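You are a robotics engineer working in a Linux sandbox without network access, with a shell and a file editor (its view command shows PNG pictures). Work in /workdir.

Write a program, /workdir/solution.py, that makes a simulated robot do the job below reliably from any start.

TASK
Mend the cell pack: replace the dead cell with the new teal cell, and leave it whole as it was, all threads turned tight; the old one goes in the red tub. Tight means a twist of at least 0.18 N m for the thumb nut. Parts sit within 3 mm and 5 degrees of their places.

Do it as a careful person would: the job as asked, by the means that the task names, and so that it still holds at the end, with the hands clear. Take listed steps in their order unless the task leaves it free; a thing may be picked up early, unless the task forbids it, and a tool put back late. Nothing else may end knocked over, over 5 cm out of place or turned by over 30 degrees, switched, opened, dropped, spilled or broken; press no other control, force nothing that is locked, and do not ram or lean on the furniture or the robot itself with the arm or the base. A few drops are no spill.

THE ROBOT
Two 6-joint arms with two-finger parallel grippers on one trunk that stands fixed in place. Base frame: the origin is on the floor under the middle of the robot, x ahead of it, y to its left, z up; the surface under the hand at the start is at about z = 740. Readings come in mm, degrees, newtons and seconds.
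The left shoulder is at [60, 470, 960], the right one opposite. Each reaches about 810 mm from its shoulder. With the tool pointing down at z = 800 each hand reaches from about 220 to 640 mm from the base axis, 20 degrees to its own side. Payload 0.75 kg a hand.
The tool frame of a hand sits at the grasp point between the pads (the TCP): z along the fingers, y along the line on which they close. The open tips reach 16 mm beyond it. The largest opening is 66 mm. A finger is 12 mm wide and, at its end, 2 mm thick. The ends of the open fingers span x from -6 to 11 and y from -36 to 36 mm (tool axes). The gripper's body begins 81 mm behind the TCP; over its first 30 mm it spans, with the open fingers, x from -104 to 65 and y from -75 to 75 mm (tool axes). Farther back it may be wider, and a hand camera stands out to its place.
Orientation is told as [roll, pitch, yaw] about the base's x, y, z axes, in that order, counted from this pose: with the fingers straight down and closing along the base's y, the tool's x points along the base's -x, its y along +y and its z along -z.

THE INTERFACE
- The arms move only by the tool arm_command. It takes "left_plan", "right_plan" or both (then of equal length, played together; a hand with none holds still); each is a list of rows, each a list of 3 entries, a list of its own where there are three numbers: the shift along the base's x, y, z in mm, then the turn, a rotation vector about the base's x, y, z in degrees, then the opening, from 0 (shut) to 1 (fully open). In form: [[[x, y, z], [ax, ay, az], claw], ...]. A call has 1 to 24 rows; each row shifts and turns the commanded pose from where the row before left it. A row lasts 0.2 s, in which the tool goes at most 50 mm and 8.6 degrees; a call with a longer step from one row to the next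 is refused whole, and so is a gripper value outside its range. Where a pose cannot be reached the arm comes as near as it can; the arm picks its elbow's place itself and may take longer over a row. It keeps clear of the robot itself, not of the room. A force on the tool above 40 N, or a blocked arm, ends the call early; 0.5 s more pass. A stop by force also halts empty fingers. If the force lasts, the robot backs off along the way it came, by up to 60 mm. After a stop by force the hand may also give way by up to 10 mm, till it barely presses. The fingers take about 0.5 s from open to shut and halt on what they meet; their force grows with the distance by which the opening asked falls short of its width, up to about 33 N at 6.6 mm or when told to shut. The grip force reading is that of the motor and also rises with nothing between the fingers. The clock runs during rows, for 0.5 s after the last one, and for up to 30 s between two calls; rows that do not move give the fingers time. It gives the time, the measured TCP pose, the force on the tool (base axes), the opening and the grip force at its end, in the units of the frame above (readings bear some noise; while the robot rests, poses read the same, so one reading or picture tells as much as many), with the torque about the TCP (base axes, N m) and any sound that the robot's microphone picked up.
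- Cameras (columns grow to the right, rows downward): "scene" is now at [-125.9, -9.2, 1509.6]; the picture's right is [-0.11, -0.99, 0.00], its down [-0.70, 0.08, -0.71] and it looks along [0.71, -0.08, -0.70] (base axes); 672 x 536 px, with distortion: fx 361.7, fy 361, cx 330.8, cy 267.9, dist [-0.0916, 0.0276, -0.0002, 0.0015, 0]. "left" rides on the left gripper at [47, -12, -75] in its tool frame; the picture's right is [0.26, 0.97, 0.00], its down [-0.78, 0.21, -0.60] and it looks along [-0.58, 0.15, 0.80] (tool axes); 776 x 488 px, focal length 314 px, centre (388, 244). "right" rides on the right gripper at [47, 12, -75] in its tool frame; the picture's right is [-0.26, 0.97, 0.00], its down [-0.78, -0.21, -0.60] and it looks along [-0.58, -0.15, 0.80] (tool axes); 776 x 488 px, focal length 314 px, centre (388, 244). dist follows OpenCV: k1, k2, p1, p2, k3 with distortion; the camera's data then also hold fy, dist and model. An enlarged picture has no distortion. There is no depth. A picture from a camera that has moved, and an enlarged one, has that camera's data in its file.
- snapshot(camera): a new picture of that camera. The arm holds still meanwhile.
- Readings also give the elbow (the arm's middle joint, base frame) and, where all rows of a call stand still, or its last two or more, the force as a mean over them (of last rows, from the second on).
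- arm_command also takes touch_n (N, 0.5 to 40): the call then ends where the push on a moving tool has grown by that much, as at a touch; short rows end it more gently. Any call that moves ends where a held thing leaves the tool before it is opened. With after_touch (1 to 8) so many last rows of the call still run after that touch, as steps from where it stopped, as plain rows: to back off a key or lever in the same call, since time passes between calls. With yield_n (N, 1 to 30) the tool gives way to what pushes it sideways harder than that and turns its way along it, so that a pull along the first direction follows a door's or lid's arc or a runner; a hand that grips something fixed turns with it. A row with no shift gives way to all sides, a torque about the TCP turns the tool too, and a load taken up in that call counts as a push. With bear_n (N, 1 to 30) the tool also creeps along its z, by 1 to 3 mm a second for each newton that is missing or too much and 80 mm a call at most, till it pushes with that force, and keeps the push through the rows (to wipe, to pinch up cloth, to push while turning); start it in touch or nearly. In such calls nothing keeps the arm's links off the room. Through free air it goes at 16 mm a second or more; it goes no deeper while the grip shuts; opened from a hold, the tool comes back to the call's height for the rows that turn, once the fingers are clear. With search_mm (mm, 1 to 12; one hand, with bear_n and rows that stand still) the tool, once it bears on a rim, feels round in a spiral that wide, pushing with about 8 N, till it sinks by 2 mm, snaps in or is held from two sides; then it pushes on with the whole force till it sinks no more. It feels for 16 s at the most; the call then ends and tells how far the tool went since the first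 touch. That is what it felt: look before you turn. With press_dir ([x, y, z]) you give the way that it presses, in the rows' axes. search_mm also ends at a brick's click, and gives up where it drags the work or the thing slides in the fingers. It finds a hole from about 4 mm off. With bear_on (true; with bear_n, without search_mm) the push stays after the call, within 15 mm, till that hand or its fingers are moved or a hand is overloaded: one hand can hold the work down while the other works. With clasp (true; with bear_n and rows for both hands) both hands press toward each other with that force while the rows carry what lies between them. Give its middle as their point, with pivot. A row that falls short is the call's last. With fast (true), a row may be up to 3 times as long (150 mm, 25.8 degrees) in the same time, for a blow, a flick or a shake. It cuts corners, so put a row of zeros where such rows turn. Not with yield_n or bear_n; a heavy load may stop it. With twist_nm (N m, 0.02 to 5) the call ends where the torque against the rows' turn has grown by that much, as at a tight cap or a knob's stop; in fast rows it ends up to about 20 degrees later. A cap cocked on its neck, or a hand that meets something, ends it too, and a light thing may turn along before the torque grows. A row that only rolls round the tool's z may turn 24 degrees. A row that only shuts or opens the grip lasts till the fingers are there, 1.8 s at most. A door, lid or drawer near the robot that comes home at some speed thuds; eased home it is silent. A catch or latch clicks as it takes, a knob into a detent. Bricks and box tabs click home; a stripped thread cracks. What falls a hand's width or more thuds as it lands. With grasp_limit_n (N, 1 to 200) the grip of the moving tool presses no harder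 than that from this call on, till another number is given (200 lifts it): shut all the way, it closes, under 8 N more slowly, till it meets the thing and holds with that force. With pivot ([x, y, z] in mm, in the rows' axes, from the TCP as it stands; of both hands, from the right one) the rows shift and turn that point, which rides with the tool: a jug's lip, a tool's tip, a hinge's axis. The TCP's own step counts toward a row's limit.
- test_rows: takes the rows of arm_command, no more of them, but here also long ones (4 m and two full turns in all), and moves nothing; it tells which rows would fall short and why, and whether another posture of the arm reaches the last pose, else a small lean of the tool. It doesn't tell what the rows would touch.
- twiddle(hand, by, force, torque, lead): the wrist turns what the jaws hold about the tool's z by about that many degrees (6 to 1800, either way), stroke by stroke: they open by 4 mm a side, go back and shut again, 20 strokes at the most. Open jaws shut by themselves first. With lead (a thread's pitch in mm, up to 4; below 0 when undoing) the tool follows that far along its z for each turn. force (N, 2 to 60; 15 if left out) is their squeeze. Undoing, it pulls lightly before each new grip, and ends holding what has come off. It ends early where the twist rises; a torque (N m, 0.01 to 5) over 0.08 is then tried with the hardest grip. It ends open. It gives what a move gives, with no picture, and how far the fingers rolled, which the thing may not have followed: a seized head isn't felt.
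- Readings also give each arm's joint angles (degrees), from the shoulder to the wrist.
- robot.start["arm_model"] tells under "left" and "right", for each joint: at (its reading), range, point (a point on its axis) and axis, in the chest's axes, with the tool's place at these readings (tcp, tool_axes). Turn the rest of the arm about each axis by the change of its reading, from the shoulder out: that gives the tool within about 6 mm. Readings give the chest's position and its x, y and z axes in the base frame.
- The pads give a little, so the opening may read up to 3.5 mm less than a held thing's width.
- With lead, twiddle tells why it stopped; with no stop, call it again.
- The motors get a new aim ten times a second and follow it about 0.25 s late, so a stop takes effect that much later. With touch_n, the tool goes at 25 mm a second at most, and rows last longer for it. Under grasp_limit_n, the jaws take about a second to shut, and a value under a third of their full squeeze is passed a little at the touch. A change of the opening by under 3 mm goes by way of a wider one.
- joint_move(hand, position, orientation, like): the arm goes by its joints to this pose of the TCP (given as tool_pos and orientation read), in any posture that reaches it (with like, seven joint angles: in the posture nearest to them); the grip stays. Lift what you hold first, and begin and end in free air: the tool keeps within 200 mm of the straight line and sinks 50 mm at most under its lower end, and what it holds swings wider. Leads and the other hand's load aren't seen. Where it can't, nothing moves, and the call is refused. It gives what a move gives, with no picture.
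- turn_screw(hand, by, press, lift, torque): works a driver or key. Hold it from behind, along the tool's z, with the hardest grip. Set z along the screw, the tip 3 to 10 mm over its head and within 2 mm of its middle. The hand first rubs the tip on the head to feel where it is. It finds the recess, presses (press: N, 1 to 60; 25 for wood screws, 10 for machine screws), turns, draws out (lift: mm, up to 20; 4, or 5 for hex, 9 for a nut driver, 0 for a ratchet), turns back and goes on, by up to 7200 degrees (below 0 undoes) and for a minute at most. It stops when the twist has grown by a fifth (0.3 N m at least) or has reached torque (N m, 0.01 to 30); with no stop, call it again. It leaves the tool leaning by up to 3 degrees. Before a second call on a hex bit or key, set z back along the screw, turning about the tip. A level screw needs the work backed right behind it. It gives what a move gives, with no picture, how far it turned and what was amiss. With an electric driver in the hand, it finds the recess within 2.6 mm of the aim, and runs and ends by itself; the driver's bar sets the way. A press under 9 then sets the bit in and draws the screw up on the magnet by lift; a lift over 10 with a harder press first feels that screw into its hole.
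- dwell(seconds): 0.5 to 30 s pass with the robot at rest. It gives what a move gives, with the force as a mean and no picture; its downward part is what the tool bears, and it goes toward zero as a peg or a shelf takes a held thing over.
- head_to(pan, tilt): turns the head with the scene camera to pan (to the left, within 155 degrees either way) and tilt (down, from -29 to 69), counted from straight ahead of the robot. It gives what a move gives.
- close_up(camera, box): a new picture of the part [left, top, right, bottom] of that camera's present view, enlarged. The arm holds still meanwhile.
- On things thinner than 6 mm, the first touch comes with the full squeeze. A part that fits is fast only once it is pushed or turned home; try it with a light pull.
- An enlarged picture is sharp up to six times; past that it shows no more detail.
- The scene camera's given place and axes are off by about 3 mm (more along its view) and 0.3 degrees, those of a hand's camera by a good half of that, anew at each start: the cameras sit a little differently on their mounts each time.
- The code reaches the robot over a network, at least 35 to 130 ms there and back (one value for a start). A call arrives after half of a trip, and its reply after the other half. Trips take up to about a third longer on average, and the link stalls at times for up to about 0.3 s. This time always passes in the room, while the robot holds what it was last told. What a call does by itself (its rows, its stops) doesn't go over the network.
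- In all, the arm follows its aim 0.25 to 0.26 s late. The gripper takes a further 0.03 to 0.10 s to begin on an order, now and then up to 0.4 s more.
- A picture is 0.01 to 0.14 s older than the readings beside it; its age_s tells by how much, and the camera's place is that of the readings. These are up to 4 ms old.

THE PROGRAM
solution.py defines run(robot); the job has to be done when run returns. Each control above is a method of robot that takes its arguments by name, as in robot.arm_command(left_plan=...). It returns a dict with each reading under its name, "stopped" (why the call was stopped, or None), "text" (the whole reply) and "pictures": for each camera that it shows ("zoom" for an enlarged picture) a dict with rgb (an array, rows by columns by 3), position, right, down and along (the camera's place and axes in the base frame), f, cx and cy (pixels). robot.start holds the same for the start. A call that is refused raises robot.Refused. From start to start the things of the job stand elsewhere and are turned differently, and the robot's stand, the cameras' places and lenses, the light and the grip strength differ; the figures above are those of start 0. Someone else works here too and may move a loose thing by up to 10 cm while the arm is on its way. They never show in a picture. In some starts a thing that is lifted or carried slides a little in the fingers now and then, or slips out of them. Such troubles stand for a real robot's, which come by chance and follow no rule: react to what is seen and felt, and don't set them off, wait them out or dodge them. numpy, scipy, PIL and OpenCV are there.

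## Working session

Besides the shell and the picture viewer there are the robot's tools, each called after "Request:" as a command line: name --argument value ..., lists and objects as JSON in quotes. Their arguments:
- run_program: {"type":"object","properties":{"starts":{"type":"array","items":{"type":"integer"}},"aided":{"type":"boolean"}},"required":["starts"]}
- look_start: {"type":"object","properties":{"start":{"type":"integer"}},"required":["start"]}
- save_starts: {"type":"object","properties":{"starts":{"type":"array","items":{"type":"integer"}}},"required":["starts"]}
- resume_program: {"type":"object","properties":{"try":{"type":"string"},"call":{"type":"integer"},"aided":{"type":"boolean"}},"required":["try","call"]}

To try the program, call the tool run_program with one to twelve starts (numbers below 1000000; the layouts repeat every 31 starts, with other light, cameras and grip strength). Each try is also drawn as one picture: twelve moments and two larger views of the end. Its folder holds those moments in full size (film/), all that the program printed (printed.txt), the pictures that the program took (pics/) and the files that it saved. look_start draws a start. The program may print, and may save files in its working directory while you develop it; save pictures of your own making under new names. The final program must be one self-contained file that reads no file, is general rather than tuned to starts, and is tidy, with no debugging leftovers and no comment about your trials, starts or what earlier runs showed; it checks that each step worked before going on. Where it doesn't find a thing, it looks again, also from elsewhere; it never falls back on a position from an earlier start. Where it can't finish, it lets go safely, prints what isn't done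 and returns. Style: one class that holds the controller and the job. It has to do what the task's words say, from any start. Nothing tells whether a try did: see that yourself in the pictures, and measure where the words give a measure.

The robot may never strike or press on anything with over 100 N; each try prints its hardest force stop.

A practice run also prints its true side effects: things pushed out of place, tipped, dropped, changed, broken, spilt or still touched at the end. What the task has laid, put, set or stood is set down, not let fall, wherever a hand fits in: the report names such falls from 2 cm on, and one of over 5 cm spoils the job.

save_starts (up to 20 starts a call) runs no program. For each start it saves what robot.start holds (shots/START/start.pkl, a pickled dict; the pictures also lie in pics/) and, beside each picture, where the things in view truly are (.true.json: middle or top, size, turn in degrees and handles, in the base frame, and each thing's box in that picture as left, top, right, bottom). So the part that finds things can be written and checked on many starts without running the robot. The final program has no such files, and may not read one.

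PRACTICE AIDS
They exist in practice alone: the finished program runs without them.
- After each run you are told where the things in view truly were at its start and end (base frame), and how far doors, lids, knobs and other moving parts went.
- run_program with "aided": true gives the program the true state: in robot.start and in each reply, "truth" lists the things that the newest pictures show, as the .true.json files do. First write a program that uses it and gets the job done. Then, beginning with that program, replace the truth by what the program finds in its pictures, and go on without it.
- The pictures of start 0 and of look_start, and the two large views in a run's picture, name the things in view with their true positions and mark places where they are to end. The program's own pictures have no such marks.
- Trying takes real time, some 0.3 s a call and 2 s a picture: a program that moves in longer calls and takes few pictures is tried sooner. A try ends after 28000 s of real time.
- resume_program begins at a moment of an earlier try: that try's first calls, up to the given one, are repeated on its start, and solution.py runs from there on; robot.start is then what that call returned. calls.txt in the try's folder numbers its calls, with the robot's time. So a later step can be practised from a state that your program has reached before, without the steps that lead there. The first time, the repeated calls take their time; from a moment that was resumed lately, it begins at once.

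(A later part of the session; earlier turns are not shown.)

```bash
cd /workdir && cat src/d_then_find.py src/e_move.py src/f_plan.py
```

```text
    # ------------------------------------------------------------ finding

    def covered(self, view):
        """Where the known things cover the picture."""
        mask, eye = np.zeros(view.hidden.shape, np.uint8), inv(self.eye(view))
        for name, thing in self.things.items():
            frame = eye @ self.where(name)
            for solid in thing.solids:
                ahead = apply(frame, cloud([solid], 4 if solid[0] else 300))
                if ahead[:, 2].min() > 20:
                    cv2.fillConvexPoly(mask, cv2.convexHull(pixels(view, ahead).round().astype(np.int32)), 1)
        return morph(mask, cv2.MORPH_DILATE, 2) > 0

    def guesses(self, view, name):
        """For each patch of a thing's colour and size, the poses that it may have; the likeliest first."""
        eye, found = self.eye(view), []
        unexplained = ~self.covered(view)
        for rank, (colour, middle, length, width) in enumerate(KINDS[name].patches):
            for spots in blobs(coloured(view, colour) & unexplained):
                rays, poses, misfit = sight_lines(view, spots) @ eye[:3, :3].T, [], np.inf
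                for rest in KINDS[name].rests:
                    at = apply(rest, middle)
                    flat = eye[:2, 3] + rays[:, :2] * (TABLE + at[2] - eye[2, 3]) / np.minimum(rays[:, 2:], -0.01)
                    centre, sides, angle = cv2.minAreaRect(flat.astype(np.float32))
                    angle += 90 * (sides[1] > sides[0])
                    turns = (0, 90) if name == "tub" else (0, 180)
                    poses += [yawed(angle + turn, centre + (TABLE,)) @ pose(-at * (1, 1, 0)) @ rest for turn in turns]
                    misfit = norm(np.log((np.sort(sides) + 1) / (width, length)))
                if misfit < 0.75 and 200 < poses[0][0, 3] < 850:
                    found.append((misfit + 0.5 * rank, poses))
        return [poses for _, poses in sorted(found, key=lambda guess: guess[0])]

    def recognise(self, view, name):
        """Look closely at all that may be the thing in this view; whether it was found."""
        spread = [7, 7, 4 if name == "new cell" else 0.01, 0.01, 0.01, 5]
        self.things.pop(name, None)
        loaded = {other: self.things.pop(other) for other in list(self.things) if self.things[other].on == name}
        guesses = self.guesses(view, name)
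        self.things.update(loaded)
        for poses in guesses[:5]:
            close = self.zoom(poses[0][:3, 3] + (0, 0, 30), 330) if view.camera == "scene" else view
            merits = []
            for place in poses:
                self.note(name, None, place, spread)
                result = self.learn(close, name, self.tracer(close, name), np.inf)
                merits.append(result.matched * result.share ** 2)
            self.note(name, None, poses[int(np.argmax(merits))], spread)
            if self.see(close, name, 0.55):
                return True
        self.note(name, None, pose(), spread)
        return False

    def find(self, name):
        """Search the table for a thing: with the head from several angles, then with a hand."""
        for hand in HANDS[::-1]:
            self.park(hand)
        for pan, width in ((16, 1150), (0, 700), (32, 700), (-25, 1150)):
            self.turn_head(pan, 50)
            if self.recognise(self.zoom(apply(self.camera_pose(self.head), (0, 0, 1000)), width), name):
                return
        for hand, bearing in itertools.product(HANDS, (20, 45, 0, 65)):
            shoulder = self.arms[hand].shoulder
            bearing *= -np.sign(shoulder[1])
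            self.travel(hand, yawed(bearing, shoulder) @ tool_at((440, 0, 0), 0))
            if self.recognise(self.look(hand), name):
                return
            self.park(hand)
        raise RuntimeError("the %s is nowhere to be seen" % name)

    def map_table(self):
        """Mark where the table is bare (2) or under known things (1), and how high all else can be."""
        view = self.zoom(self.where("pack")[:3, 3], 1200)
        eye = inv(self.eye(view))
        flat = MAP_CORNER + MAP_STEP * np.indices(MAP_SHAPE).reshape(2, -1).T

        def under(image, height):
            ahead = apply(eye, np.c_[flat, np.full(len(flat), TABLE + height)])
            seen, values = in_sight(view, ahead), np.zeros((len(flat),) + image.shape[2:], image.dtype)
            values[seen] = image[tuple(pixels(view, ahead[seen]).round().astype(int).T[::-1])]
            return values

        logs = np.log(view.smooth + 10)
        around = norm(flat - self.where("pack")[:2, 3], axis=1) < 170
        even = morph(logs.mean(2), cv2.MORPH_GRADIENT, 1) < 0.07
        known = morph(self.covered(view), cv2.MORPH_DILATE, 4) > 0
        tones = cv2.GaussianBlur(logs - np.median(under(logs, 0)[around & under(even & ~known, 0)], 0), (0, 0), 1)
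        bare = even & (norm(tones - tones.mean(2, keepdims=True), axis=2) < 0.065) & (tones.mean(2) > -0.6)
        bare = larger(morph(~larger(~(bare | known), 90), cv2.MORPH_OPEN, 2), 3000)
        level = bare | larger(morph(~larger(~even, 90), cv2.MORPH_OPEN, 10), 5000)
        self.ground = under(bare * (2 - known), 0).reshape(MAP_SHAPE)
        standing, points = np.ones(len(flat), bool), []
        for height in range(0, 260, 10):
            standing &= under(~level, height)
            points.append(np.c_[flat[standing], np.full(standing.sum(), TABLE + height)])
        self.clutter = cKDTree(np.concatenate(points))

    def tealness(self, view):
        """For each socket, the evidence that its cell is teal."""
        eye = inv(self.eye(view))
        bodies = [(eye @ self.where(name), thing.solids) for name, thing in self.things.items()]
        scores = []
        for x in SOCKETS:
            axis = apply(eye @ self.where("pack"), np.linspace((x, 0, 0), (x, 0, 78), 80))
            depth, colour = cast(bodies, axis)
            hits = apply(inv(eye @ self.where("pack")), axis * np.minimum(depth, 2)[:, None])
            shows = in_sight(view, axis) & (colour == COLOUR["teal"]).all(1) & (np.abs(hits[:, 0] - x) < 10)
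            red, green, _ = np.log(sample(view.smooth, pixels(view, axis)) + 10).T
            scores.append(list((green - red)[shows]))
        return scores

    def confirm(self, view, name):
        """Bring the place of a loose thing up to date."""
        for shift in (1, 10):
            self.loosen(name, [shift, shift, 0, 0, 0, shift / 2])
            if self.see(view, name):
                return
        raise Mishap("the %s is not where it was" % name, name)

    def check_grip(self, view, name):
        """Measure how a thing now sits in the fingers."""
        for shift in (1, 4):
            self.loosen(name, [shift] * 3 + [2 * shift] * 3)
            if self.see(view, name):
                return
    # ------------------------------------------------------------ moving

    def take(self, reading):
        """Take in the readings that a call gave back."""
        self.reading = reading
        for hand, arm in self.arms.items():
            angles = np.array(reading[hand + "_joint angles"])[JOINTS]
            tool, rates = self.chain(hand, angles)
            # The tool's pose is read more finely than the joints are.
            angles = angles + np.linalg.solve(rates.T @ rates + np.eye(6), rates.T @ gap(self.read_tool(hand), tool))
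            keep = np.exp(-norm(angles - arm.angles) / 40)
            slot = self.slots[hand, "drift"]
            self.state[slot] *= keep
            self.doubt[slot] *= keep
            self.doubt[:, slot] *= keep
            self.loosen((hand, "drift"), DRIFT * np.sqrt(1 - keep ** 2))
            arm.angles = angles
        return reading

    def solve(self, hand, goal, angles=None):
        """The joint readings that put the tool truly at the goal, or None if it is out of reach."""
        arm = self.arms[hand]
        angles = arm.angles if angles is None else angles
        for _ in range(30):
            tool, rates = self.true_tool(hand, angles)
            miss = gap(goal, tool)
            if norm(miss) < 0.02:
                within = (angles > arm.limits[:, 0] + 1).all() and (angles < arm.limits[:, 1] - 1).all()
                return angles if within else None
            step = np.linalg.solve(rates.T @ rates + 1e-3 * np.eye(6), rates.T @ miss)
            angles = angles + step * min(1, 25 / np.abs(step).max())
        return None

    def command(self, hand, aims, **options):
        """Send the motors' aims, one row each, dividing steps that are too long; whether all rows ran."""
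        arm = self.arms[hand]
        longest = 3 if options.get("fast") else 1
        ends = [arm.aim]
        for aim in aims:
            step = gap(self.chain(hand, aim)[0], self.chain(hand, ends[-1])[0])
            parts = int(max(norm(step[:3]) / 45, norm(step[3:]) / 8, abs(aim[5] - ends[-1][5]) / 8) / longest) + 1
            ends += list(np.linspace(ends[-1], aim, parts + 1)[1:])
        for first in range(1, len(ends), 24):
            rows = []
            for arm.aim in ends[first:first + 24]:
                step = gap(self.chain(hand, arm.aim)[0], arm.sent)
                shift, turn = step[:3].round(1), step[3:].round(2)
                arm.sent[:3, :3] = pose(turn=turn)[:3, :3] @ arm.sent[:3, :3]
                arm.sent[:3, 3] += shift
                rows.append([shift.tolist(), turn.tolist(), float(arm.claw)])
            stopped = self.take(self.robot.arm_command(**{hand + "_plan": rows}, **options))["stopped"]
            if stopped:
                arm.aim = arm.angles + self.trailing(hand, arm.angles)[0]
                arm.sent = self.chain(hand, arm.aim)[0]
            name = self.held(hand)
            if name and self.reading[hand + "_opening"] < 8:
                self.hand_over(name, None, [5] * 6)
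                raise Mishap("the %s has slipped from the fingers" % name, name)
            if stopped and "torque grew" in stopped:
                return False
            if stopped:
                raise Mishap("the %s arm was %s" % (hand, stopped))
        return True

    def trailing(self, hand, angles):
        """By how much the joints trail their aims: the steady part, and the part that opposes their way."""
        reach = -np.degrees(self.chain(hand, angles)[1][2, 1]) / 400
        shoulder = np.eye(6)[1]
        return self.arms[hand].offset - 1.25 * reach * shoulder, SLACK + 0.85 * reach * shoulder

    def lag(self, hand):
        arm = self.arms[hand]
        return arm.aim - self.trailing(hand, arm.angles)[0] - arm.angles

    def follow(self, hand, path, free=True, **options):
        """Lead the joints along a path, each aim ahead by what friction holds that joint back."""
        arm = self.arms[hand]
        start = before = arm.angles
        slack = self.trailing(hand, start)[1]
        lead, aims = np.clip(self.lag(hand), -slack, slack), []
        for angles in path:
            steady, slack = self.trailing(hand, angles)
            lead = np.where(np.abs(angles - before) > 0.02, slack * np.sign(angles - before), lead)
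            aims.append(angles + steady + lead)
            before = angles
        done = self.command(hand, aims + aims[-1:], **options)
        if done and free:
            lag, slid = self.lag(hand), np.abs(arm.angles - start) > 0.4
            arm.offset = arm.offset + 0.25 * np.clip(lag - lead, -1, 1) * slid
        return done

    def line(self, hand, goals, step):
        """The joints' path for straight moves of the tool to a goal, or through several, in steps of so many mm."""
        start, path, angles = self.where(hand), [], None
        for goal in np.reshape(goals, (-1, 4, 4)):
            way = gap(goal, start)
            for share in np.linspace(0, 1, int(max(norm(way[:3]) / step, norm(way[3:]) / min(step, 7))) + 2)[1:]:
                between = pose(turn=share * way[3:]) @ start
                between[:3, 3] = start[:3, 3] + share * way[:3]
                angles = self.solve(hand, between, angles)
                if angles is None:
                    raise Mishap("the %s hand cannot reach its goal" % hand)
                path.append(angles)
            start = goal
        return path

    def move(self, hand, goal, step=25, **options):
        return self.follow(hand, self.line(hand, goal, step), **options)

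    def settle(self, hand, goal, within=1.0, beyond=TIP, weights=np.diag([1, 1, 0.6, 0.6, 0.6, 1]), tries=10):
        """Edge the tool toward the goal till the weighted miss of a point so far beyond the TCP is small.

        A joint that breaks loose stops a little at random, so only those move that do more good than harm.
        """
        arm = self.arms[hand]
        for left in range(tries, -1, -1):
            tool, rates = self.true_tool(hand, arm.angles)
            miss = weights @ gap(goal @ pose((0, 0, beyond)), tool @ pose((0, 0, beyond)))
            if norm(miss) < within * (1.5 - 0.5 * left / tries) or not left:
                return
            rates[:3] += np.cross(np.radians(rates[3:].T), beyond * tool[:3, 2]).T
            rates = weights @ rates
            steps = [np.linalg.solve((rates * use).T @ (rates * use) + 0.02 * np.eye(6), (rates * use).T @ miss)
                     for use in itertools.product((1, 0), repeat=6) if any(use)]
            step = min(steps, key=lambda s: np.hypot(norm(miss - rates @ s), norm(rates * SCATTER * (s != 0))))
            steady, slack = self.trailing(hand, arm.angles)
            way = np.sign(step)
            aim = arm.angles + steady + step + way * slack
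            run_up = aim - way * (np.abs(step) < 0.4) * (2 * slack + np.abs(step) + 0.6)
            start = arm.angles
            self.command(hand, [run_up] * 2 + [aim] * 2)
            arm.offset = arm.offset + 0.15 * np.clip(start + step - arm.angles, -1, 1) * (way != 0)

    def grip(self, hand, opening, **options):
        """Set the jaws to this opening; gives the opening that they come to."""
        arm = self.arms[hand]
        arm.claw = min(opening / SPAN, 1)
        self.command(hand, [arm.aim] * 2, **options)
        return self.reading[hand + "_opening"]

    def roll(self, hand, opening, to, rows, **options):
        """Set the jaws, then turn the last joint alone to this angle (anticlockwise from above is up)."""
        arm = self.arms[hand]
        arm.claw = opening / SPAN
        return self.command(hand, np.linspace(arm.aim, np.r_[arm.aim[:5], to * arm.sense], rows), fast=True, **options)

    def load(self, hand):
        """The points of what a hand holds, in the tool's frame."""
        name = self.held(hand)
        return apply(inv(self.where(hand)) @ self.where(name), KINDS[name].points) if name else np.zeros((0, 3))

    def rise(self, hand):
        top = aloft(self.where(hand), self.load(hand))
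        if top[2, 3] > self.where(hand)[2, 3] + 6:
            self.move(hand, top, 15)

    def travel(self, hand, goal):
        """Rise above all things and swing over to the goal, staying that high."""
        self.rise(hand)
        start, load = self.arms[hand].angles, self.load(hand)
        goal = aloft(goal, load)
        end = self.solve(hand, goal, self.posture(hand, goal)[0])
        if end is None:
            raise Mishap("the %s hand cannot reach its goal" % hand)
        path = []
        for angles in np.linspace(start, end, int(np.abs((end - start) / (4, 4, 5, 7, 7, 7)).max()) + 3)[1:]:
            higher = self.solve(hand, aloft(self.true_tool(hand, angles)[0], load), angles)
            path.append(angles if higher is None else higher)
        self.follow(hand, path)

    def park(self, hand):
        shoulder = self.arms[hand].shoulder
        goal = tool_at(shoulder + (200, 90 * np.sign(shoulder[1]), 110), 0)
        if norm(gap(goal, self.where(hand))) > 30:
            self.travel(hand, goal)

    # ------------------------------------------------------------ planning

    def reach(self, points, hand=None):
        """How far points lie from a shoulder, seen from above."""
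        return norm(points[..., :2] - self.arms[hand or self.main].shoulder[:2], axis=-1)

    def posture(self, hand, tool):
        """Roughly the joint angles for a pose, with the elbow up, and how far the wrist is from the shoulder."""
        wrist = apply(tool, (0, 0, -WRIST)) - self.arms[hand].shoulder
        rise = np.degrees(np.arcsin(wrist[2] / norm(wrist)))
        bend = np.degrees(np.arccos(min(norm(wrist) / 606, 0.99)))
        forearm = (yawed(heading(wrist)) @ pose(turn=(0, bend - rise, 0)))[:3, :3]
        (across_x, across_y, ahead), (_, _, aside), (_, _, up) = forearm.T @ tool[:3, :3]
        hand_joints = np.degrees([np.arctan2(-aside, -up), np.arccos(ahead), np.arctan2(-across_y, -across_x)])
        angles = np.r_[-heading(wrist), 79 - rise - bend, 11 + 2 * bend, hand_joints]
        angles[[0, 3, 5]] *= self.arms[hand].sense
        return angles, norm(wrist)

    def obstacles(self, *ignored):
        """The points of the known things on the table, but for these and what is on them."""
        points = [apply(self.where(name), cloud(thing.solids)) for name, thing in self.things.items()
                  if name not in ignored and thing.on not in ignored + HANDS]
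        return cKDTree(np.concatenate(points + [np.zeros((1, 3))]))

    def strain(self, hand, name, place, hold, obstacles):
        """How awkward it is to grip or release a thing at a place and to rise from there; inf if it can't be."""
        tool, cost = place @ hold, 0
        for stop in (tool, aloft(tool, apply(inv(hold), KINDS[name].points[::7]))):
            angles, stretch = self.posture(hand, stop)
            if stretch > STRETCH or not 20 < angles[4] < 115 or abs(angles[3]) > 100 or abs(angles[5]) > 162:
                return np.inf
            if angles[1] > 60 and self.solve(hand, raised(stop, -15), angles) is None:
                return np.inf
            cost += excess(angles[1], 60, 7)
            cost += excess(stretch, 545, 40) + excess(-angles[4], -40, 25) + (angles[3] / 60) ** 2
        fingers = apply(tool, np.concatenate(on_fingers(FINGER, KINDS[name].girth + 22)))
        palm = apply(tool, PALM)
        if fingers[:, 2].min() < TABLE or palm[:, 2].min() < TABLE + 22:
            return np.inf
        known, vague = (min(tree.query(np.r_[fingers, palm], distance_upper_bound=25)[0].min(), 25)
                        for tree in (obstacles, self.clutter))
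        cost += (angles[5] / 160) ** 2 + excess(-known, -25, 10) + excess(-vague, -25, 20)
        return cost if known > 4 else np.inf

    def best_grip(self, hand, name, holds, then=None):
        """The easiest of these ways to grip a thing, with its cost; `then` is its next place, on the pack."""
        obstacles, later = self.obstacles(name, self.things[name].on or name), self.obstacles(name, "pack")
        here = self.where(name)
        here = raised(here, max(TABLE - apply(here, KINDS[name].points)[:, 2].min(), 0))
        options = [(0 if then is None else self.strain(hand, name, then, hold, later), hold) for hold in holds]
        return cheapest(options, lambda hold: self.strain(hand, name, here, hold, obstacles))

    def room(self, name, grade):
        """A function that tells how far points are from all but free table of this grade."""
        free = np.pad(self.ground[1:-1, 1:-1] >= grade, 1)

        def squares(points):
            index = np.clip(((points[..., :2] - MAP_CORNER) / MAP_STEP).round(), 0, np.array(MAP_SHAPE) - 1)
            return index[..., 0].astype(int), index[..., 1].astype(int)

        free[squares(self.obstacles(name).data)] = False
        distance = MAP_STEP * cv2.distanceTransform(free.astype(np.uint8), cv2.DIST_L2, 5)
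        return lambda points: distance[squares(points)]

    def best_spot(self, hand, name, hold):
        """The best free place on the table for a thing that is held so, with its cost."""
        room, obstacles, options = self.room(name, 2), self.obstacles(name), []
        grid = np.mgrid[200:800:15, -800:800:15, TABLE:TABLE + 1].reshape(3, -1).T
        grid = grid[(room(grid) > 20) & (self.reach(grid) > 300)]
        costs = (excess(np.abs(self.reach(grid) - 440), 50, 40) + 10 * (self.reach(grid) > HANDY + 25)
                 + norm(grid - self.where("pack")[:3, 3], axis=1) / 400)
        for yaw in range(0, 360, 15):
            margins = room(grid[:, None] + apply(yawed(yaw), cloud(KINDS[name].solids, 12))).min(1)
            options += [(cost + excess(-margin, -40, 15), (yaw, point))
                        for cost, margin, point in zip(costs, margins, grid) if margin > 12]

        def extra(option):
            tips = apply(yawed(*option) @ hold, np.array(on_fingers(np.array([0, 5, TIP]), KINDS[name].girth + 22)))
            return self.strain(hand, name, yawed(*option), hold, obstacles) if room(tips).min() > 4 else np.inf

        cost, option = cheapest(options, extra)
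        return cost, option and yawed(*option)

    def best_in_tub(self, hand, name):
        """The pose, in the tub's frame, in which the held cell touches the floor and lies flattest."""
        tub, hold, options = self.where("tub"), inv(self.where(name)) @ self.where(hand), []
        bearing = heading(tub[:3, 3] - self.arms[hand].shoulder)
        for turn, lean in itertools.product(range(-40, 41, 10), range(0, 76, 3)):
            lying = inv(tub) @ tool_at((0, 0, 0), bearing + turn, lean) @ inv(hold)
            along = yawed(heading(lying[:3, 2]))[:3, 0]
            lying[:2, 3] = -30 * along[:2]
            lying = raised(lying, 4 - apply(lying, KINDS[name].points)[:, 2].min())
            fall = apply(lying, (0, 0, 32.5))[2] - 13
            for x, y in itertools.product(range(-24, 25, 8), repeat=2):
                margin = ((58, 48) - np.abs((x, y)) - 35 * np.abs(along[:2]) - 9 * np.abs(along[1::-1])).min()
                if margin > 3:
                    options.append((excess(fall, 8, 6) + excess(-margin, -12, 7), pose((x, y, 0)) @ lying))
        obstacles = self.obstacles(name)
        return cheapest(options, lambda place: self.strain(hand, name, tub @ place, hold, obstacles))[1]

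    def best_for_pack(self):
        """The nearest place for the pack at which both nuts are handy, with free table all the way there."""
        here, room, options = self.where("pack"), self.room("pack", 1), []
        plate = cloud([block("plate", 116, 40, 0, 0)], 12)
        shifts = np.mgrid[-180:181:10, -180:181:10, :1].reshape(3, -1).T
        for turn in range(-40, 41, 10):
            far = self.reach(shifts[:, None] + apply(here @ yawed(turn), [(x, 0, 0) for x in POSTS])).max(1)
            margins = [room(share * shifts[:, None] + apply(here @ yawed(share * turn), plate)).min(1)
                       for share in (0, 0.25, 0.5, 0.75, 1)]
            costs = (excess(far, HANDY - 10, 25) + norm(shifts, axis=1) / 80 + abs(turn) / 40
                     + excess(-margins[-1], -25, 15) + 1.5 * (shifts.any(1) | bool(turn)))
            passable = np.min(margins, 0) >= np.minimum(margins[0], 12)
            options += [(cost, (turn, shift)) for cost, shift in zip(costs[passable], shifts[passable])]
        turn, shift = min(options, key=lambda pair: pair[0])[1]
        return pose(shift) @ here @ yawed(turn)
```

```bash
cd /workdir && cat src/g_handle.py src/h_job.py
```

```text
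    # ------------------------------------------------------------ handling

    def look_at(self, hand, point, turn=0):
        """A picture of a point from a hand above it, or as near as the hand comes, turned by so much."""
        shoulder = self.arms[hand].shoulder
        yaw = heading(point - shoulder) + turn
        spot = apply(yawed(yaw, point), (-55, 0, 0))
        spot = shoulder + (spot - shoulder) * min(1, HANDY / self.reach(spot, hand))
        short = norm((point - spot)[:2]) - 55
        self.travel(hand, tool_at((*spot[:2], CEILING + 35), heading(point - spot), min(short / 8, 25)))
        return self.look(hand)

    def bringing(self, hand, place):
        """The tool's pose that brings the held thing to this place."""
        return place @ inv(self.where(self.held(hand))) @ self.where(hand)

    def approach(self, hand, name, hold):
        """Bring the open jaws round a thing."""
        self.grip(hand, KINDS[name].girth + (19 if "cell" in name and self.things[name].on else 22))
        self.travel(hand, self.where(name) @ hold)
        if self.where(hand)[2, 3] > (self.where(name) @ hold)[2, 3] + 55:
            self.confirm(self.look(hand), self.things[name].on or name)
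            self.move(hand, raised(self.where(name) @ hold, 35), 20)
        view = self.look(hand)
        self.confirm(view, self.things[name].on or name)
        if self.things[name].on and not self.see(view, name, 0.4):
            raise Mishap("the %s is not where it was" % name, name)
        goal = self.where(name) @ hold
        if norm(gap(goal, self.where(hand))[:2]) > 6:
            self.move(hand, raised(goal, 30), 8)
        self.move(hand, raised(goal, 1), 8)
        self.settle(hand, goal, 1.2)

    def seize(self, hand, name):
        if abs(self.grip(hand, 0) - KINDS[name].girth) > 3.5:
            raise Mishap("the jaws have missed the %s" % name)

    def pick(self, hand, name, hold):
        """Take a thing from the table, or draw it straight up off the pack."""
        if hold is None:
            raise RuntimeError("the %s cannot be gripped where it is" % name)
        self.approach(hand, name, hold)
        self.seize(hand, name)
        guided = self.things[name].on == "pack"
        self.hand_over(name, hand, [1] * 6)
        if guided:
            self.move(hand, raised(self.where(hand), 58 if "cell" in name else 36), 4, free=False)
        self.rise(hand)
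        self.check_grip(self.look(hand), name)

    def let_go(self, hand, onto):
        """Open the jaws and draw them up off the thing."""
        self.hand_over(self.held(hand), onto, [1] * 6)
        self.grip(hand, self.reading[hand + "_opening"] + 17)
        self.move(hand, raised(self.where(hand), 35), 8)

    def put_down(self, hand, place):
        """Lower the held thing, from above its place, till it rests there, and let go."""
        self.move(hand, raised(self.bringing(hand, place), 25), 20)
        self.check_grip(self.look(hand), self.held(hand))
        goal = self.bringing(hand, place)
        self.move(hand, raised(goal, 8), 6)
        self.settle(hand, raised(goal, 8), 3)
        self.move(hand, raised(goal, -3), 2.5, free=False)
        self.let_go(hand, None)

    def lay_aside(self, hand):
        """Set the held thing down on a free part of the table."""
        name = self.held(hand)
        place = self.best_spot(hand, name, inv(self.where(name)) @ self.where(hand))[1]
        if place is None:
            raise RuntimeError("there is no room for the %s" % name)
        self.travel(hand, self.bringing(hand, place))
        self.put_down(hand, place)
        rest = self.where(name)
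        self.note(name, None, yawed(heading(rest[:3, 0]), (*rest[:2, 3], TABLE)), [1, 1, 0.1, 0.1, 0.1, 1])
        self.confirm(self.look(hand), name)

    def rub(self, hand, goal, radius):
        """Lead the tool round the goal in a widening spiral, and back to it."""
        spiral = [pose(yawed(50 * i)[:3, 0] * radius * (i + 8) / 28) @ goal for i in range(21)]
        path = [self.solve(hand, stop) for stop in spiral + [goal]]
        self.follow(hand, [angles for angles in path if angles is not None], free=False)

    def dip(self, hand, goal, beyond, half_length):
        """Pass downward through the goal by the shoulder alone, so that no other joint slips astray."""
        def shouldered(angles, drop):
            return angles + np.eye(6)[1] * drop / -way[2]

        angles = self.line(hand, goal, 25)[-1]
        way = np.radians(np.cross(self.true_tool(hand, angles)[1][3:, 1],
                                  apply(goal, (0, 0, beyond)) - self.arms[hand].shoulder))
        weights = np.diag([1, 1, 0.22, 0.3, 0.3, np.radians(half_length)])
        weights[:2, 2] = -way[:2] / way[2]
        self.settle(hand, self.true_tool(hand, shouldered(angles, -4))[0], 0.55, beyond, weights)
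        angles = self.arms[hand].angles
        drop = self.where(hand)[2, 3] - goal[2, 3] + 7
        self.follow(hand, np.linspace(angles, shouldered(angles, drop), 8)[1:], free=False)

    def seat(self, hand, place, entry):
        """Fit the held part to its place on the pack; so far above that place it meets its guide."""
        def goal(height):
            return self.bringing(hand, self.where("pack") @ raised(place, height))

        def height():
            return self.off_place(name)[2]

        name = self.held(hand)
        half_length = KINDS[name].points[:, 0].max()
        # From right above, a long part would hide the pack from the hand's camera.
        self.travel(hand, goal(entry) @ pose((0, -45 * (half_length > 50), 0)))
        self.confirm(self.look(hand), "pack")
        self.travel(hand, goal(entry))
        for _ in range(6):
            self.move(hand, goal(entry + 6), 10)
            view = self.look(hand)
            self.check_grip(view, name)
            self.see(view, "pack")
            self.dip(hand, goal(entry), self.load(hand)[:, 2].max(), half_length)
            if height() > entry - 3.5:
                self.rub(hand, goal(entry - 4), 5)
            if height() < entry - 3.5:
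                break
        else:
            raise Mishap("the %s does not find its seat" % name)
        if name not in NUTS:
            self.move(hand, goal(-4), 3, free=False)
            if height() > 2:
                self.rub(hand, goal(-6), 3)
        self.let_go(hand, "pack")
        self.note(name, "pack", raised(place, max(height(), 0)), [0.6, 0.6, 1.5, 0.6, 0.6, 0.6])
        view = self.look(hand)
        self.confirm(view, "pack")
        if not self.see(view, name, 0.4) or height() > (8 if name in NUTS else 2):
            raise Mishap("the %s has not gone home" % name)

    def stroke(self, hand, name, height, way, **options):
        """Swing the open jaws back, shut them on a nut so far above its place and turn it by nearly a turn.

        Way 1 undoes the nut and -1 does it up. Gives whether the stroke ran to its end.
        """
        arm = self.arms[hand]
        self.roll(hand, 40, -164 * way, 16)
        over = self.places[name][:3, 3] + (0, 0, 19.5 + height)
        goal = self.where("pack") @ tool_at(over, heading(-(inv(self.where("pack")) @ self.where(hand))[:3, 0]))
        if norm(gap(goal, self.where(hand)) * (1, 1, 0.7, 0.6, 0.6, 0)) > 2.4:
            self.settle(hand, goal, 1.2)
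            self.relax(hand)
        else:
            self.command(hand, [arm.aim + 0.6 * (self.line(hand, goal, 25)[-1] - arm.angles)])
        done = self.roll(hand, 0, 164 * way, 24, **options)
        if abs(self.reading[hand + "_opening"] - KINDS[name].girth) > 3.5:
            raise Mishap("the jaws have missed the %s" % name)
        return done

    def relax(self, hand):
        """Take the lead against friction out of the aims: rolling would shake the arm toward it."""
        arm = self.arms[hand]
        self.command(hand, [arm.angles + self.trailing(hand, arm.angles)[0]])

    # ------------------------------------------------------------ the job's steps

    def survey(self):
        """Find the things of the job and map the table."""
        self.note("pack", None, pose(), [1] * 6)
        self.note("good cells", "pack", pose((0, 0, 13)), [0.01] * 6, row_shape(SOCKETS))
        for name, place in self.places.items():
            self.note(name, "pack", place, [0.01] * 6)
        self.find("pack")
        view = self.zoom(self.where("pack")[:3, 3], 1000)
        for name in ("tub", "new cell"):
            if not self.recognise(view, name):
                self.find(name)
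        self.map_table()
        self.main = min(HANDS, key=lambda hand: self.reach(self.where("pack")[:3, 3], hand))

    def inspect_pack(self):
        """Look at the pack from several sides, which calibrates the arm, and pick out the dead cell."""
        evidence = [[] for _ in SOCKETS]
        for x, turn in ((0, 0), (50, 80), (0, 20), (-50, -80)):
            view = self.look_at(self.main, apply(self.where("pack"), (x, 0, 80)), turn)
            self.see_fingers(view)
            if not self.see(view, "pack"):
                self.confirm(view, "pack")
            evidence = [old + new for old, new in zip(evidence, self.tealness(view))]
        scores = [np.median(values) if len(values) > 8 else np.inf for values in evidence]
        dead = SOCKETS[int(np.argmin(scores))]
        if min(scores) > np.median(scores) - 0.25:
            raise Mishap("no cell looks dead")
        self.places["dead cell"] = self.places["new cell"] = pose((dead, 0, 13))
        self.note("dead cell", "pack", self.places["dead cell"], [0.01] * 6)
        self.things["good cells"].solids = row_shape(x for x in SOCKETS if x != dead)

    def shift_pack(self, place):
        """Slide the whole pack, held by its cover, to this place."""
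        hand = self.main
        for _ in range(4):
            if norm(gap(place, self.where("pack"))) < 10:
                return
            others = self.obstacles("pack")
            hold = min(KINDS["pack"].grips, key=lambda grip: sum(
                self.strain(hand, "pack", stop, grip, others) for stop in (self.where("pack"), place)))
            self.approach(hand, "pack", hold)
            self.seize(hand, "pack")
            hold = inv(self.where("pack")) @ self.where(hand)
            self.move(hand, raised(place @ hold, 3), 5, free=False)
            self.relax(hand)
            rest = self.where(hand) @ inv(hold)
            self.note("pack", None, yawed(heading(rest[:3, 0]), (*rest[:2, 3], TABLE)), [3, 3, 0.01, 0.01, 0.01, 2])
            self.grip(hand, 52)
            self.rise(hand)
            self.confirm(self.look(hand), "pack")
        raise Mishap("the pack does not slide to its place")

    def bring_pack_near(self):
        self.home = self.where("pack") if self.home is None else self.home
        self.shift_pack(self.best_for_pack())

    def stand_cell_near(self):
        """Have the new cell standing where the main hand can take it from straight above."""
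        name = "new cell"
        for _ in range(4):
            if tilt(self.where(name)) < 20 and self.best_grip(self.main, name, KINDS[name].grips)[0] < 5:
                return
            options = []
            for hand, lean in itertools.product(HANDS, range(-60, 61, 6)):
                cost, hold = self.best_grip(hand, name, cell_grips(range(0, 360, 15), [lean]))
                options.append((cost + abs(lean) / 40 + 2 * (hand != self.main), (hand, hold)))
            options = [option for option in options if option[0] < np.inf]
            plan = cheapest(options, lambda option: self.best_spot(option[0], name, option[1])[0])[1]
            if plan is None:
                raise RuntimeError("the new cell is out of reach")
            hand, hold = plan
            if hand != self.main:
                self.park(self.main)
                self.calibrate(hand)
            self.pick(hand, name, hold)
            self.lay_aside(hand)
            if hand != self.main:
                self.park(hand)
        raise Mishap("the new cell is still hard to get at")

    def calibrate(self, hand):
        for name, turn in (("tub", 0), ("tub", 60), ("pack", 0)):
            view = self.look_at(hand, self.where(name)[:3, 3], turn)
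            self.see_fingers(view)
            if not sum(self.see(view, other) for other in ("tub", "pack")):
                raise Mishap("the %s is not where it was" % name, name)

    def unscrew(self, name):
        """Undo a nut and lift it off its stud, watching that the pack stays behind."""
        def stud():
            return apply(self.where("pack"), self.places[name][:3, 3])

        hand = self.main
        height = self.reach_for_nut(name)
        for count in range(max(round((THREAD + 0.9 - height) / STROKE), 2)):
            self.stroke(hand, name, min(height + STROKE * count, THREAD - 1), 1)
        self.confirm(self.zoom(stud(), 400), "pack")
        low, before = self.where(hand), stud()
        self.move(hand, raised(low, 10), 2.5, free=False)
        self.loosen("pack", [2, 2, 0, 0, 0, 1])
        stays = self.see(self.zoom(stud(), 400), "pack") and norm(stud() - before) < 1.5
        if not stays or self.where(hand)[2, 3] < low[2, 3] + 4:
            self.move(hand, raised(low, -3), 2.5, free=False)
            raise Mishap("the %s is still on its thread" % name)
        self.note(name, hand, inv(KINDS[name].grips[0]), [1] * 6)
        self.rise(hand)
        self.roll(hand, 0, 0, 12)
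        self.check_grip(self.look(hand), name)

    def reach_for_nut(self, name):
        """Bring the open jaws round a nut on its stud; gives how far it is above its place."""
        self.loosen(name, [0.3, 0.3, 2, 0, 0, 0])
        self.approach(self.main, name, self.best_grip(self.main, name, KINDS[name].grips)[1])
        self.relax(self.main)
        return self.off_place(name)[2]

    def take_off(self, name):
        """Take a part off the pack and lay it on the table."""
        if self.things[name].on == "pack" and name in NUTS:
            self.unscrew(name)
        elif self.things[name].on == "pack":
            self.pick(self.main, name, self.best_grip(self.main, name, KINDS[name].grips)[1])
        if self.held(self.main):
            self.lay_aside(self.main)

    def discard_cell(self):
        """Draw the dead cell out and lay it in the tub."""
        hand, name = self.main, "dead cell"
        if not self.held(hand):
            self.pick(hand, name, self.best_grip(hand, name, cell_grips((0, 180), [0]))[1])
        for _ in range(2):
            self.confirm(self.zoom(self.where("tub")[:3, 3], 330), "tub")
            place = self.best_in_tub(hand, name)
            if place is None:
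                raise RuntimeError("the tub is out of reach")
            self.travel(hand, self.bringing(hand, self.where("tub") @ place))
        self.put_down(hand, self.where("tub") @ place)
        del self.things[name]
        self.rise(hand)
        self.zoom(self.where("tub")[:3, 3], 330)

    def put_on(self, name):
        """Fetch a part from the table and fit it to the pack."""
        hand, place = self.main, self.places[name]
        is_round = name in NUTS + ("new cell",)
        if not self.held(hand):
            then = None if is_round else self.where("pack") @ place
            self.pick(hand, name, self.best_grip(hand, name, KINDS[name].grips, then)[1])
        if is_round:
            hold, others = inv(self.where(name)) @ self.where(hand), self.obstacles("pack")
            options = [(0, place @ yawed(yaw - heading(-hold[:3, 0]))) for yaw in ((90, 270) if name in NUTS else (0, 180))]
            place = min(options, key=lambda pair: self.strain(hand, name, self.where("pack") @ pair[1], hold, others))[1]
        self.seat(hand, place, (SPACER_TOP if name == "new cell" else STUD_TOP) - place[2, 3])

    def tighten(self, name):
        """Run a nut down and turn it tight; a fresh grip must then meet a still greater twist."""
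        hand, arm = self.main, self.arms[self.main]
        height = self.reach_for_nut(name)
        for count in range(14):
            if not self.stroke(hand, name, max(height - STROKE * count - 1, 0), -1, twist_nm=0.15):
                if not self.stroke(hand, name, 0, -1, twist_nm=0.24) and arm.angles[5] * arm.sense > 100:
                    break
        else:
            raise Mishap("the %s does not get tight" % name)
        self.grip(hand, 44)
        self.rise(hand)
        self.note(name, "pack", self.places[name], [0.5, 0.5, 1.5, 0.5, 0.5, 0.5])
        view = self.look(hand)
        self.confirm(view, "pack")
        if not self.see(view, name) or self.off_place(name)[2] > 2:
            raise Mishap("the %s has stuck above the cover" % name)

    def put_pack_back(self):
        self.shift_pack(self.home)

    def persist(self, step, *arguments):
        """Carry out a step, trying again after a mishap."""
        mishap = None
        for _ in range(6):
            try:
                if mishap:
                    self.recover(mishap)
                return step(*arguments)
            except Mishap as trouble:
                mishap = trouble
                print("%s; trying again" % mishap)
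        raise RuntimeError(str(mishap))

    def recover(self, mishap):
        for hand, arm in self.arms.items():
            if not self.held(hand) and arm.claw == 0:
                self.grip(hand, self.reading[hand + "_opening"] + 17)
            self.rise(hand)
        if mishap.lost:
            self.find(mishap.lost)

    def steps(self):
        return [("find the things", self.survey),
                ("pick out the dead cell", self.inspect_pack),
                ("bring the pack within reach", self.bring_pack_near),
                ("bring the new cell within reach", self.stand_cell_near),
                *[("take off the " + name, self.take_off, name) for name in NUTS + ("cover", "board")],
                ("put the dead cell in the tub", self.discard_cell),
                *[("fit the " + name, self.put_on, name) for name in ("new cell", "board", "cover")],
                *[(verb + name, step, name) for name in NUTS
                  for verb, step in (("fit the ", self.put_on), ("tighten the ", self.tighten))],
                ("put the pack back", self.put_pack_back)]
```

```bash
cd /workdir && cat src/x_dev.py exp.py br lg build.sh ed.py
```

```text
# ======== development hooks
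import pickle as _pk, time as _time, os as _os, glob as _glob, traceback as _tb
from PIL import Image as _Im
np.set_printoptions(precision=2, suppress=True, linewidth=200)
class _Count:
    def __init__(s, r, n=0): s._r = r; s.n = n; s.start = r.start; s.Refused = r.Refused; s.truth = None; s.log = []
    def __getattr__(s, k):
        f = getattr(s._r, k)
        def g(**kw):
            s.n += 1
            r = f(**kw)
            if r.get('truth'): s.truth = r['truth']
            extra = [l for l in r['text'].split('\n') if not l.startswith(('t:', 'left_', 'right_', 'chest', 'head pan', 'left joints', 'right joints', 'taken', 'stops so far', 'stopped in')) and 'times; it has' not in l]
            if extra or r['stopped']: print('  !', s.n, k, r['stopped'], extra)
            return r
        return g
_fit = fit
_cur = {}
def fit(view, expected, doubt, trace):
    t = _time.process_time(); r = _fit(view, expected, doubt, trace); m = _cur['m']
    if r is None: print('  fit', m.robot.n, view.camera, _cur.get('name'), 'None')
    else: print('  fit', m.robot.n, view.camera, _cur.get('name'), r.matched, '%.2f' % r.share, own_gap(r.frame, expected).round(1))
    T = r.frame if r else expected; mk = trace(T, 4)
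    im = np.clip(view.smooth, 0, 255).astype(np.uint8).copy(); sc = 1
    if len(mk.points):
        p = pixels(view, apply(T, mk.points)); e, ok = find_edges(view, T, mk, 2.5); d = norm(e - p, axis=1)
        for a, o, dd in zip(p, ok, d): cv2.circle(im, tuple(np.round(a * 16).astype(int)), 12, (0, 255, 0) if o and dd < 1.2 else (255, 0, 255), -1, cv2.LINE_AA, 4)
    _os.makedirs('fits', exist_ok=True); _Im.fromarray(im).save('fits/%04d_%s.jpg' % (m.robot.n, str(_cur.get('name')).replace(' ', '_')), quality=88)
    return r
class Dev(Mender):
    def learn(self, view, name, trace, least):
        _cur['name'] = name; _cur['m'] = self
        return Mender.learn(self, view, name, trace, least)
    def dump(self):
        d = {k: v for k, v in self.__dict__.items() if k != 'robot'}
        d['reading'] = {k: v for k, v in d['reading'].items() if k != 'pictures'}
        return d
    def make_view(self, camera, picture):
        _os.makedirs('views', exist_ok=True)
        p = dict(picture); p['rgb'] = cv2.imencode('.png', np.asarray(p['rgb']))[1]
        _pk.dump((camera, p, {k: v for k, v in self.dump().items() if k not in ('head', 'clutter', 'ground')}, self.robot.truth), open('views/%04d.pkl' % self.robot.n, 'wb'))
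        return Mender.make_view(self, camera, picture)
    def mark(self, tag):
        print('MARK', tag, self.robot.n, 't', self.reading['t']); _pk.dump(self.dump(), open('state_%d.pkl' % self.robot.n, 'wb'))
    def command(self, hand, aims, **o):
        r = Mender.command(self, hand, aims, **o); a = self.arms[hand]
        self.robot.log.append((self.robot.n, hand, _cur.get('mode'), len(aims), a.aim.copy(), a.angles.copy(), a.offset.copy()))
        return r
    def settle(self, hand, goal, *a, **k):
        n = self.robot.n; e = gap(goal, self.where(hand)); _cur['mode'] = 'settle'
        r = Mender.settle(self, hand, goal, *a, **k); _cur['mode'] = None
        print('  settle', n, self.robot.n - n, e[:3].round(1), gap(goal, self.where(hand)).round(1)); return r
    def show(self, h, tag=''):
        r = self.reading; T = inv(self.where('pack')) @ self.where(h); a = self.arms[h]
        print(tag, self.robot.n, r['t'], 'in pack', T[:3, 3], 'z', T[:2, 2] * 57.3, 'yaw %.1f' % heading(-T[:3, 0]), 'F', r[h + '_contact_force'], r[h + '_moment'], 'o', r[h + '_opening'], r[h + '_grip_force'], 'lag', self.lag(h))
    def truth(self, *names):
        for t in self.robot.truth or []:
            if t['name'] in names: print('   truth', t['name'], t.get('centre'), t['yaw'], t.get('tilt'), t.get('foot_top_z'))
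    def mark_step(self, i, text):
        self.at = i; self.mark('%d %s' % (i, text))
def _traced(name, fmt):
    f = getattr(Mender, name)
    def g(self, *a, **k):
        t = _time.process_time(); r = f(self, *a, **k)
        s = fmt(self, a, r)
        if s is not None: print(' ', name, self.robot.n, *s, '%.1fs' % (_time.process_time() - t))
        return r
    setattr(Dev, name, g)
def _p(T): return None if T is None else '%s yaw %.0f lean %.0f' % (T[:3, 3].round(), heading(T[:3, 1]) - 90, min(tilt(T), 180 - tilt(T)))
def _inpack(m, h): T = inv(m.where('pack')) @ m.where(h); return T[:3, 3].round(1)
_traced('approach', lambda m, a, r: (a[0], a[1], _p(m.where(a[0])), m.arms[a[0]].angles.round()))
_traced('seize', lambda m, a, r: (m.reading[a[0] + '_opening'], m.reading[a[0] + '_grip_force']))
_traced('best_spot', lambda m, a, r: (a[0], a[1], '%.1f' % r[0], _p(r[1])))
_traced('best_in_tub', lambda m, a, r: (_p(r),))
_traced('best_for_pack', lambda m, a, r: (gap(r, m.where('pack')).round(),))
_traced('dip', lambda m, a, r: (m.off_place(m.held(a[0]))[:5],))
_traced('rub', lambda m, a, r: (m.off_place(m.held(a[0]))[:5],))
_traced('tealness', lambda m, a, r: ['%d:%.2f' % (len(x), np.median(x) if x else 0) for x in r])
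_traced('roll', lambda m, a, r: (_inpack(m, a[0]), 'J6 %.0f' % m.arms[a[0]].angles[5], 'Mz', m.reading[a[0] + '_moment'][2], 'o', m.reading[a[0] + '_opening']))
0 and _traced('move', lambda m, a, r: (m.reading[a[0] + '_contact_force'], gap(a[1], m.where(a[0])).round(1)) if abs(m.reading[a[0] + '_opening'] - 33) < 2 and not m.held(a[0]) else None)
def job(m, first=0, last=99):
    for i, (text, *step) in enumerate(m.steps()):
        if first <= i < last: m.mark_step(i, text); m.persist(*step)
def run(robot):
    import sys; out=sys.stdout; sys.stdout=open('log.txt','w',buffering=1)
    if RESUME:
        m = Dev.__new__(Dev); m.__dict__.update(_pk.load(open(_glob.glob('/workdir/runs/%s/state_%d.pkl' % RESUME)[0], 'rb'))); m.robot = _Count(robot, RESUME[1])
    else:
        m = Dev(_Count(robot))
    try: experiment(m)
    except Exception as e: _tb.print_exc(file=sys.stdout); print('EXC',repr(e),file=out)
    m.mark('end'); _pk.dump(m.robot.log, open('moves.pkl', 'wb')); print('cpu', _time.process_time())
    sys.stdout.close(); sys.stdout=out
RESUME=None
def experiment(m): job(m)
#!/bin/bash
# br RUN : brief digest of all starts
for d in /workdir/runs/$(printf %03d $1)_start*; do echo "== ${d##*/}"; awk '/^MARK/{m=$0} /^  !|trying again|Error|Mishap|^cpu/{if(m)print m; m=""; print}' $d/log.txt | grep -v "torque grew" | sed 's/  */ /g' | cut -c1-${W:-150} | awk '/^MARK/{m=$0;next} {if(m)print m; m=""; print}' | head -${N:-14}; done
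#!/bin/bash
# lg RUN[_startK] [grep -v patterns]
d=$(ls -d /workdir/runs/$(printf %03d ${1%%_*})_start$([[ $1 == *_* ]] && echo ${1##*_} || echo '*') | head -1)
sed 's/ in pack//; s/  */ /g; s/\[ /[/g; s/ \]/]/g' $d/log.txt | cut -c1-${W:-170}
#!/bin/bash
cd /workdir; cat src/[a-w]_*.py src/x_dev.py exp.py > solution.py; python3 -m py_compile solution.py
def sub(f,a,b):
    f='/workdir/src/'+f+'.py'; s=open(f).read(); assert s.count(a)==1,(f,a,s.count(a)); open(f,'w').write(s.replace(a,b))
def swap(f,name,new):
    """replace a whole def"""
    import re
    f='/workdir/src/'+f+'.py'; s=open(f).read()
    m=re.search(r'^( *)def %s\(.*?\n(?:(?:\1 .*)?\n)*'%name,s,re.M); assert m,name
    old=m.group(0); tail=old[len(old.rstrip('\n')):]
    open(f,'w').write(s[:m.start()]+(new.strip('\n')+tail if new else '')+s[m.end():])
```

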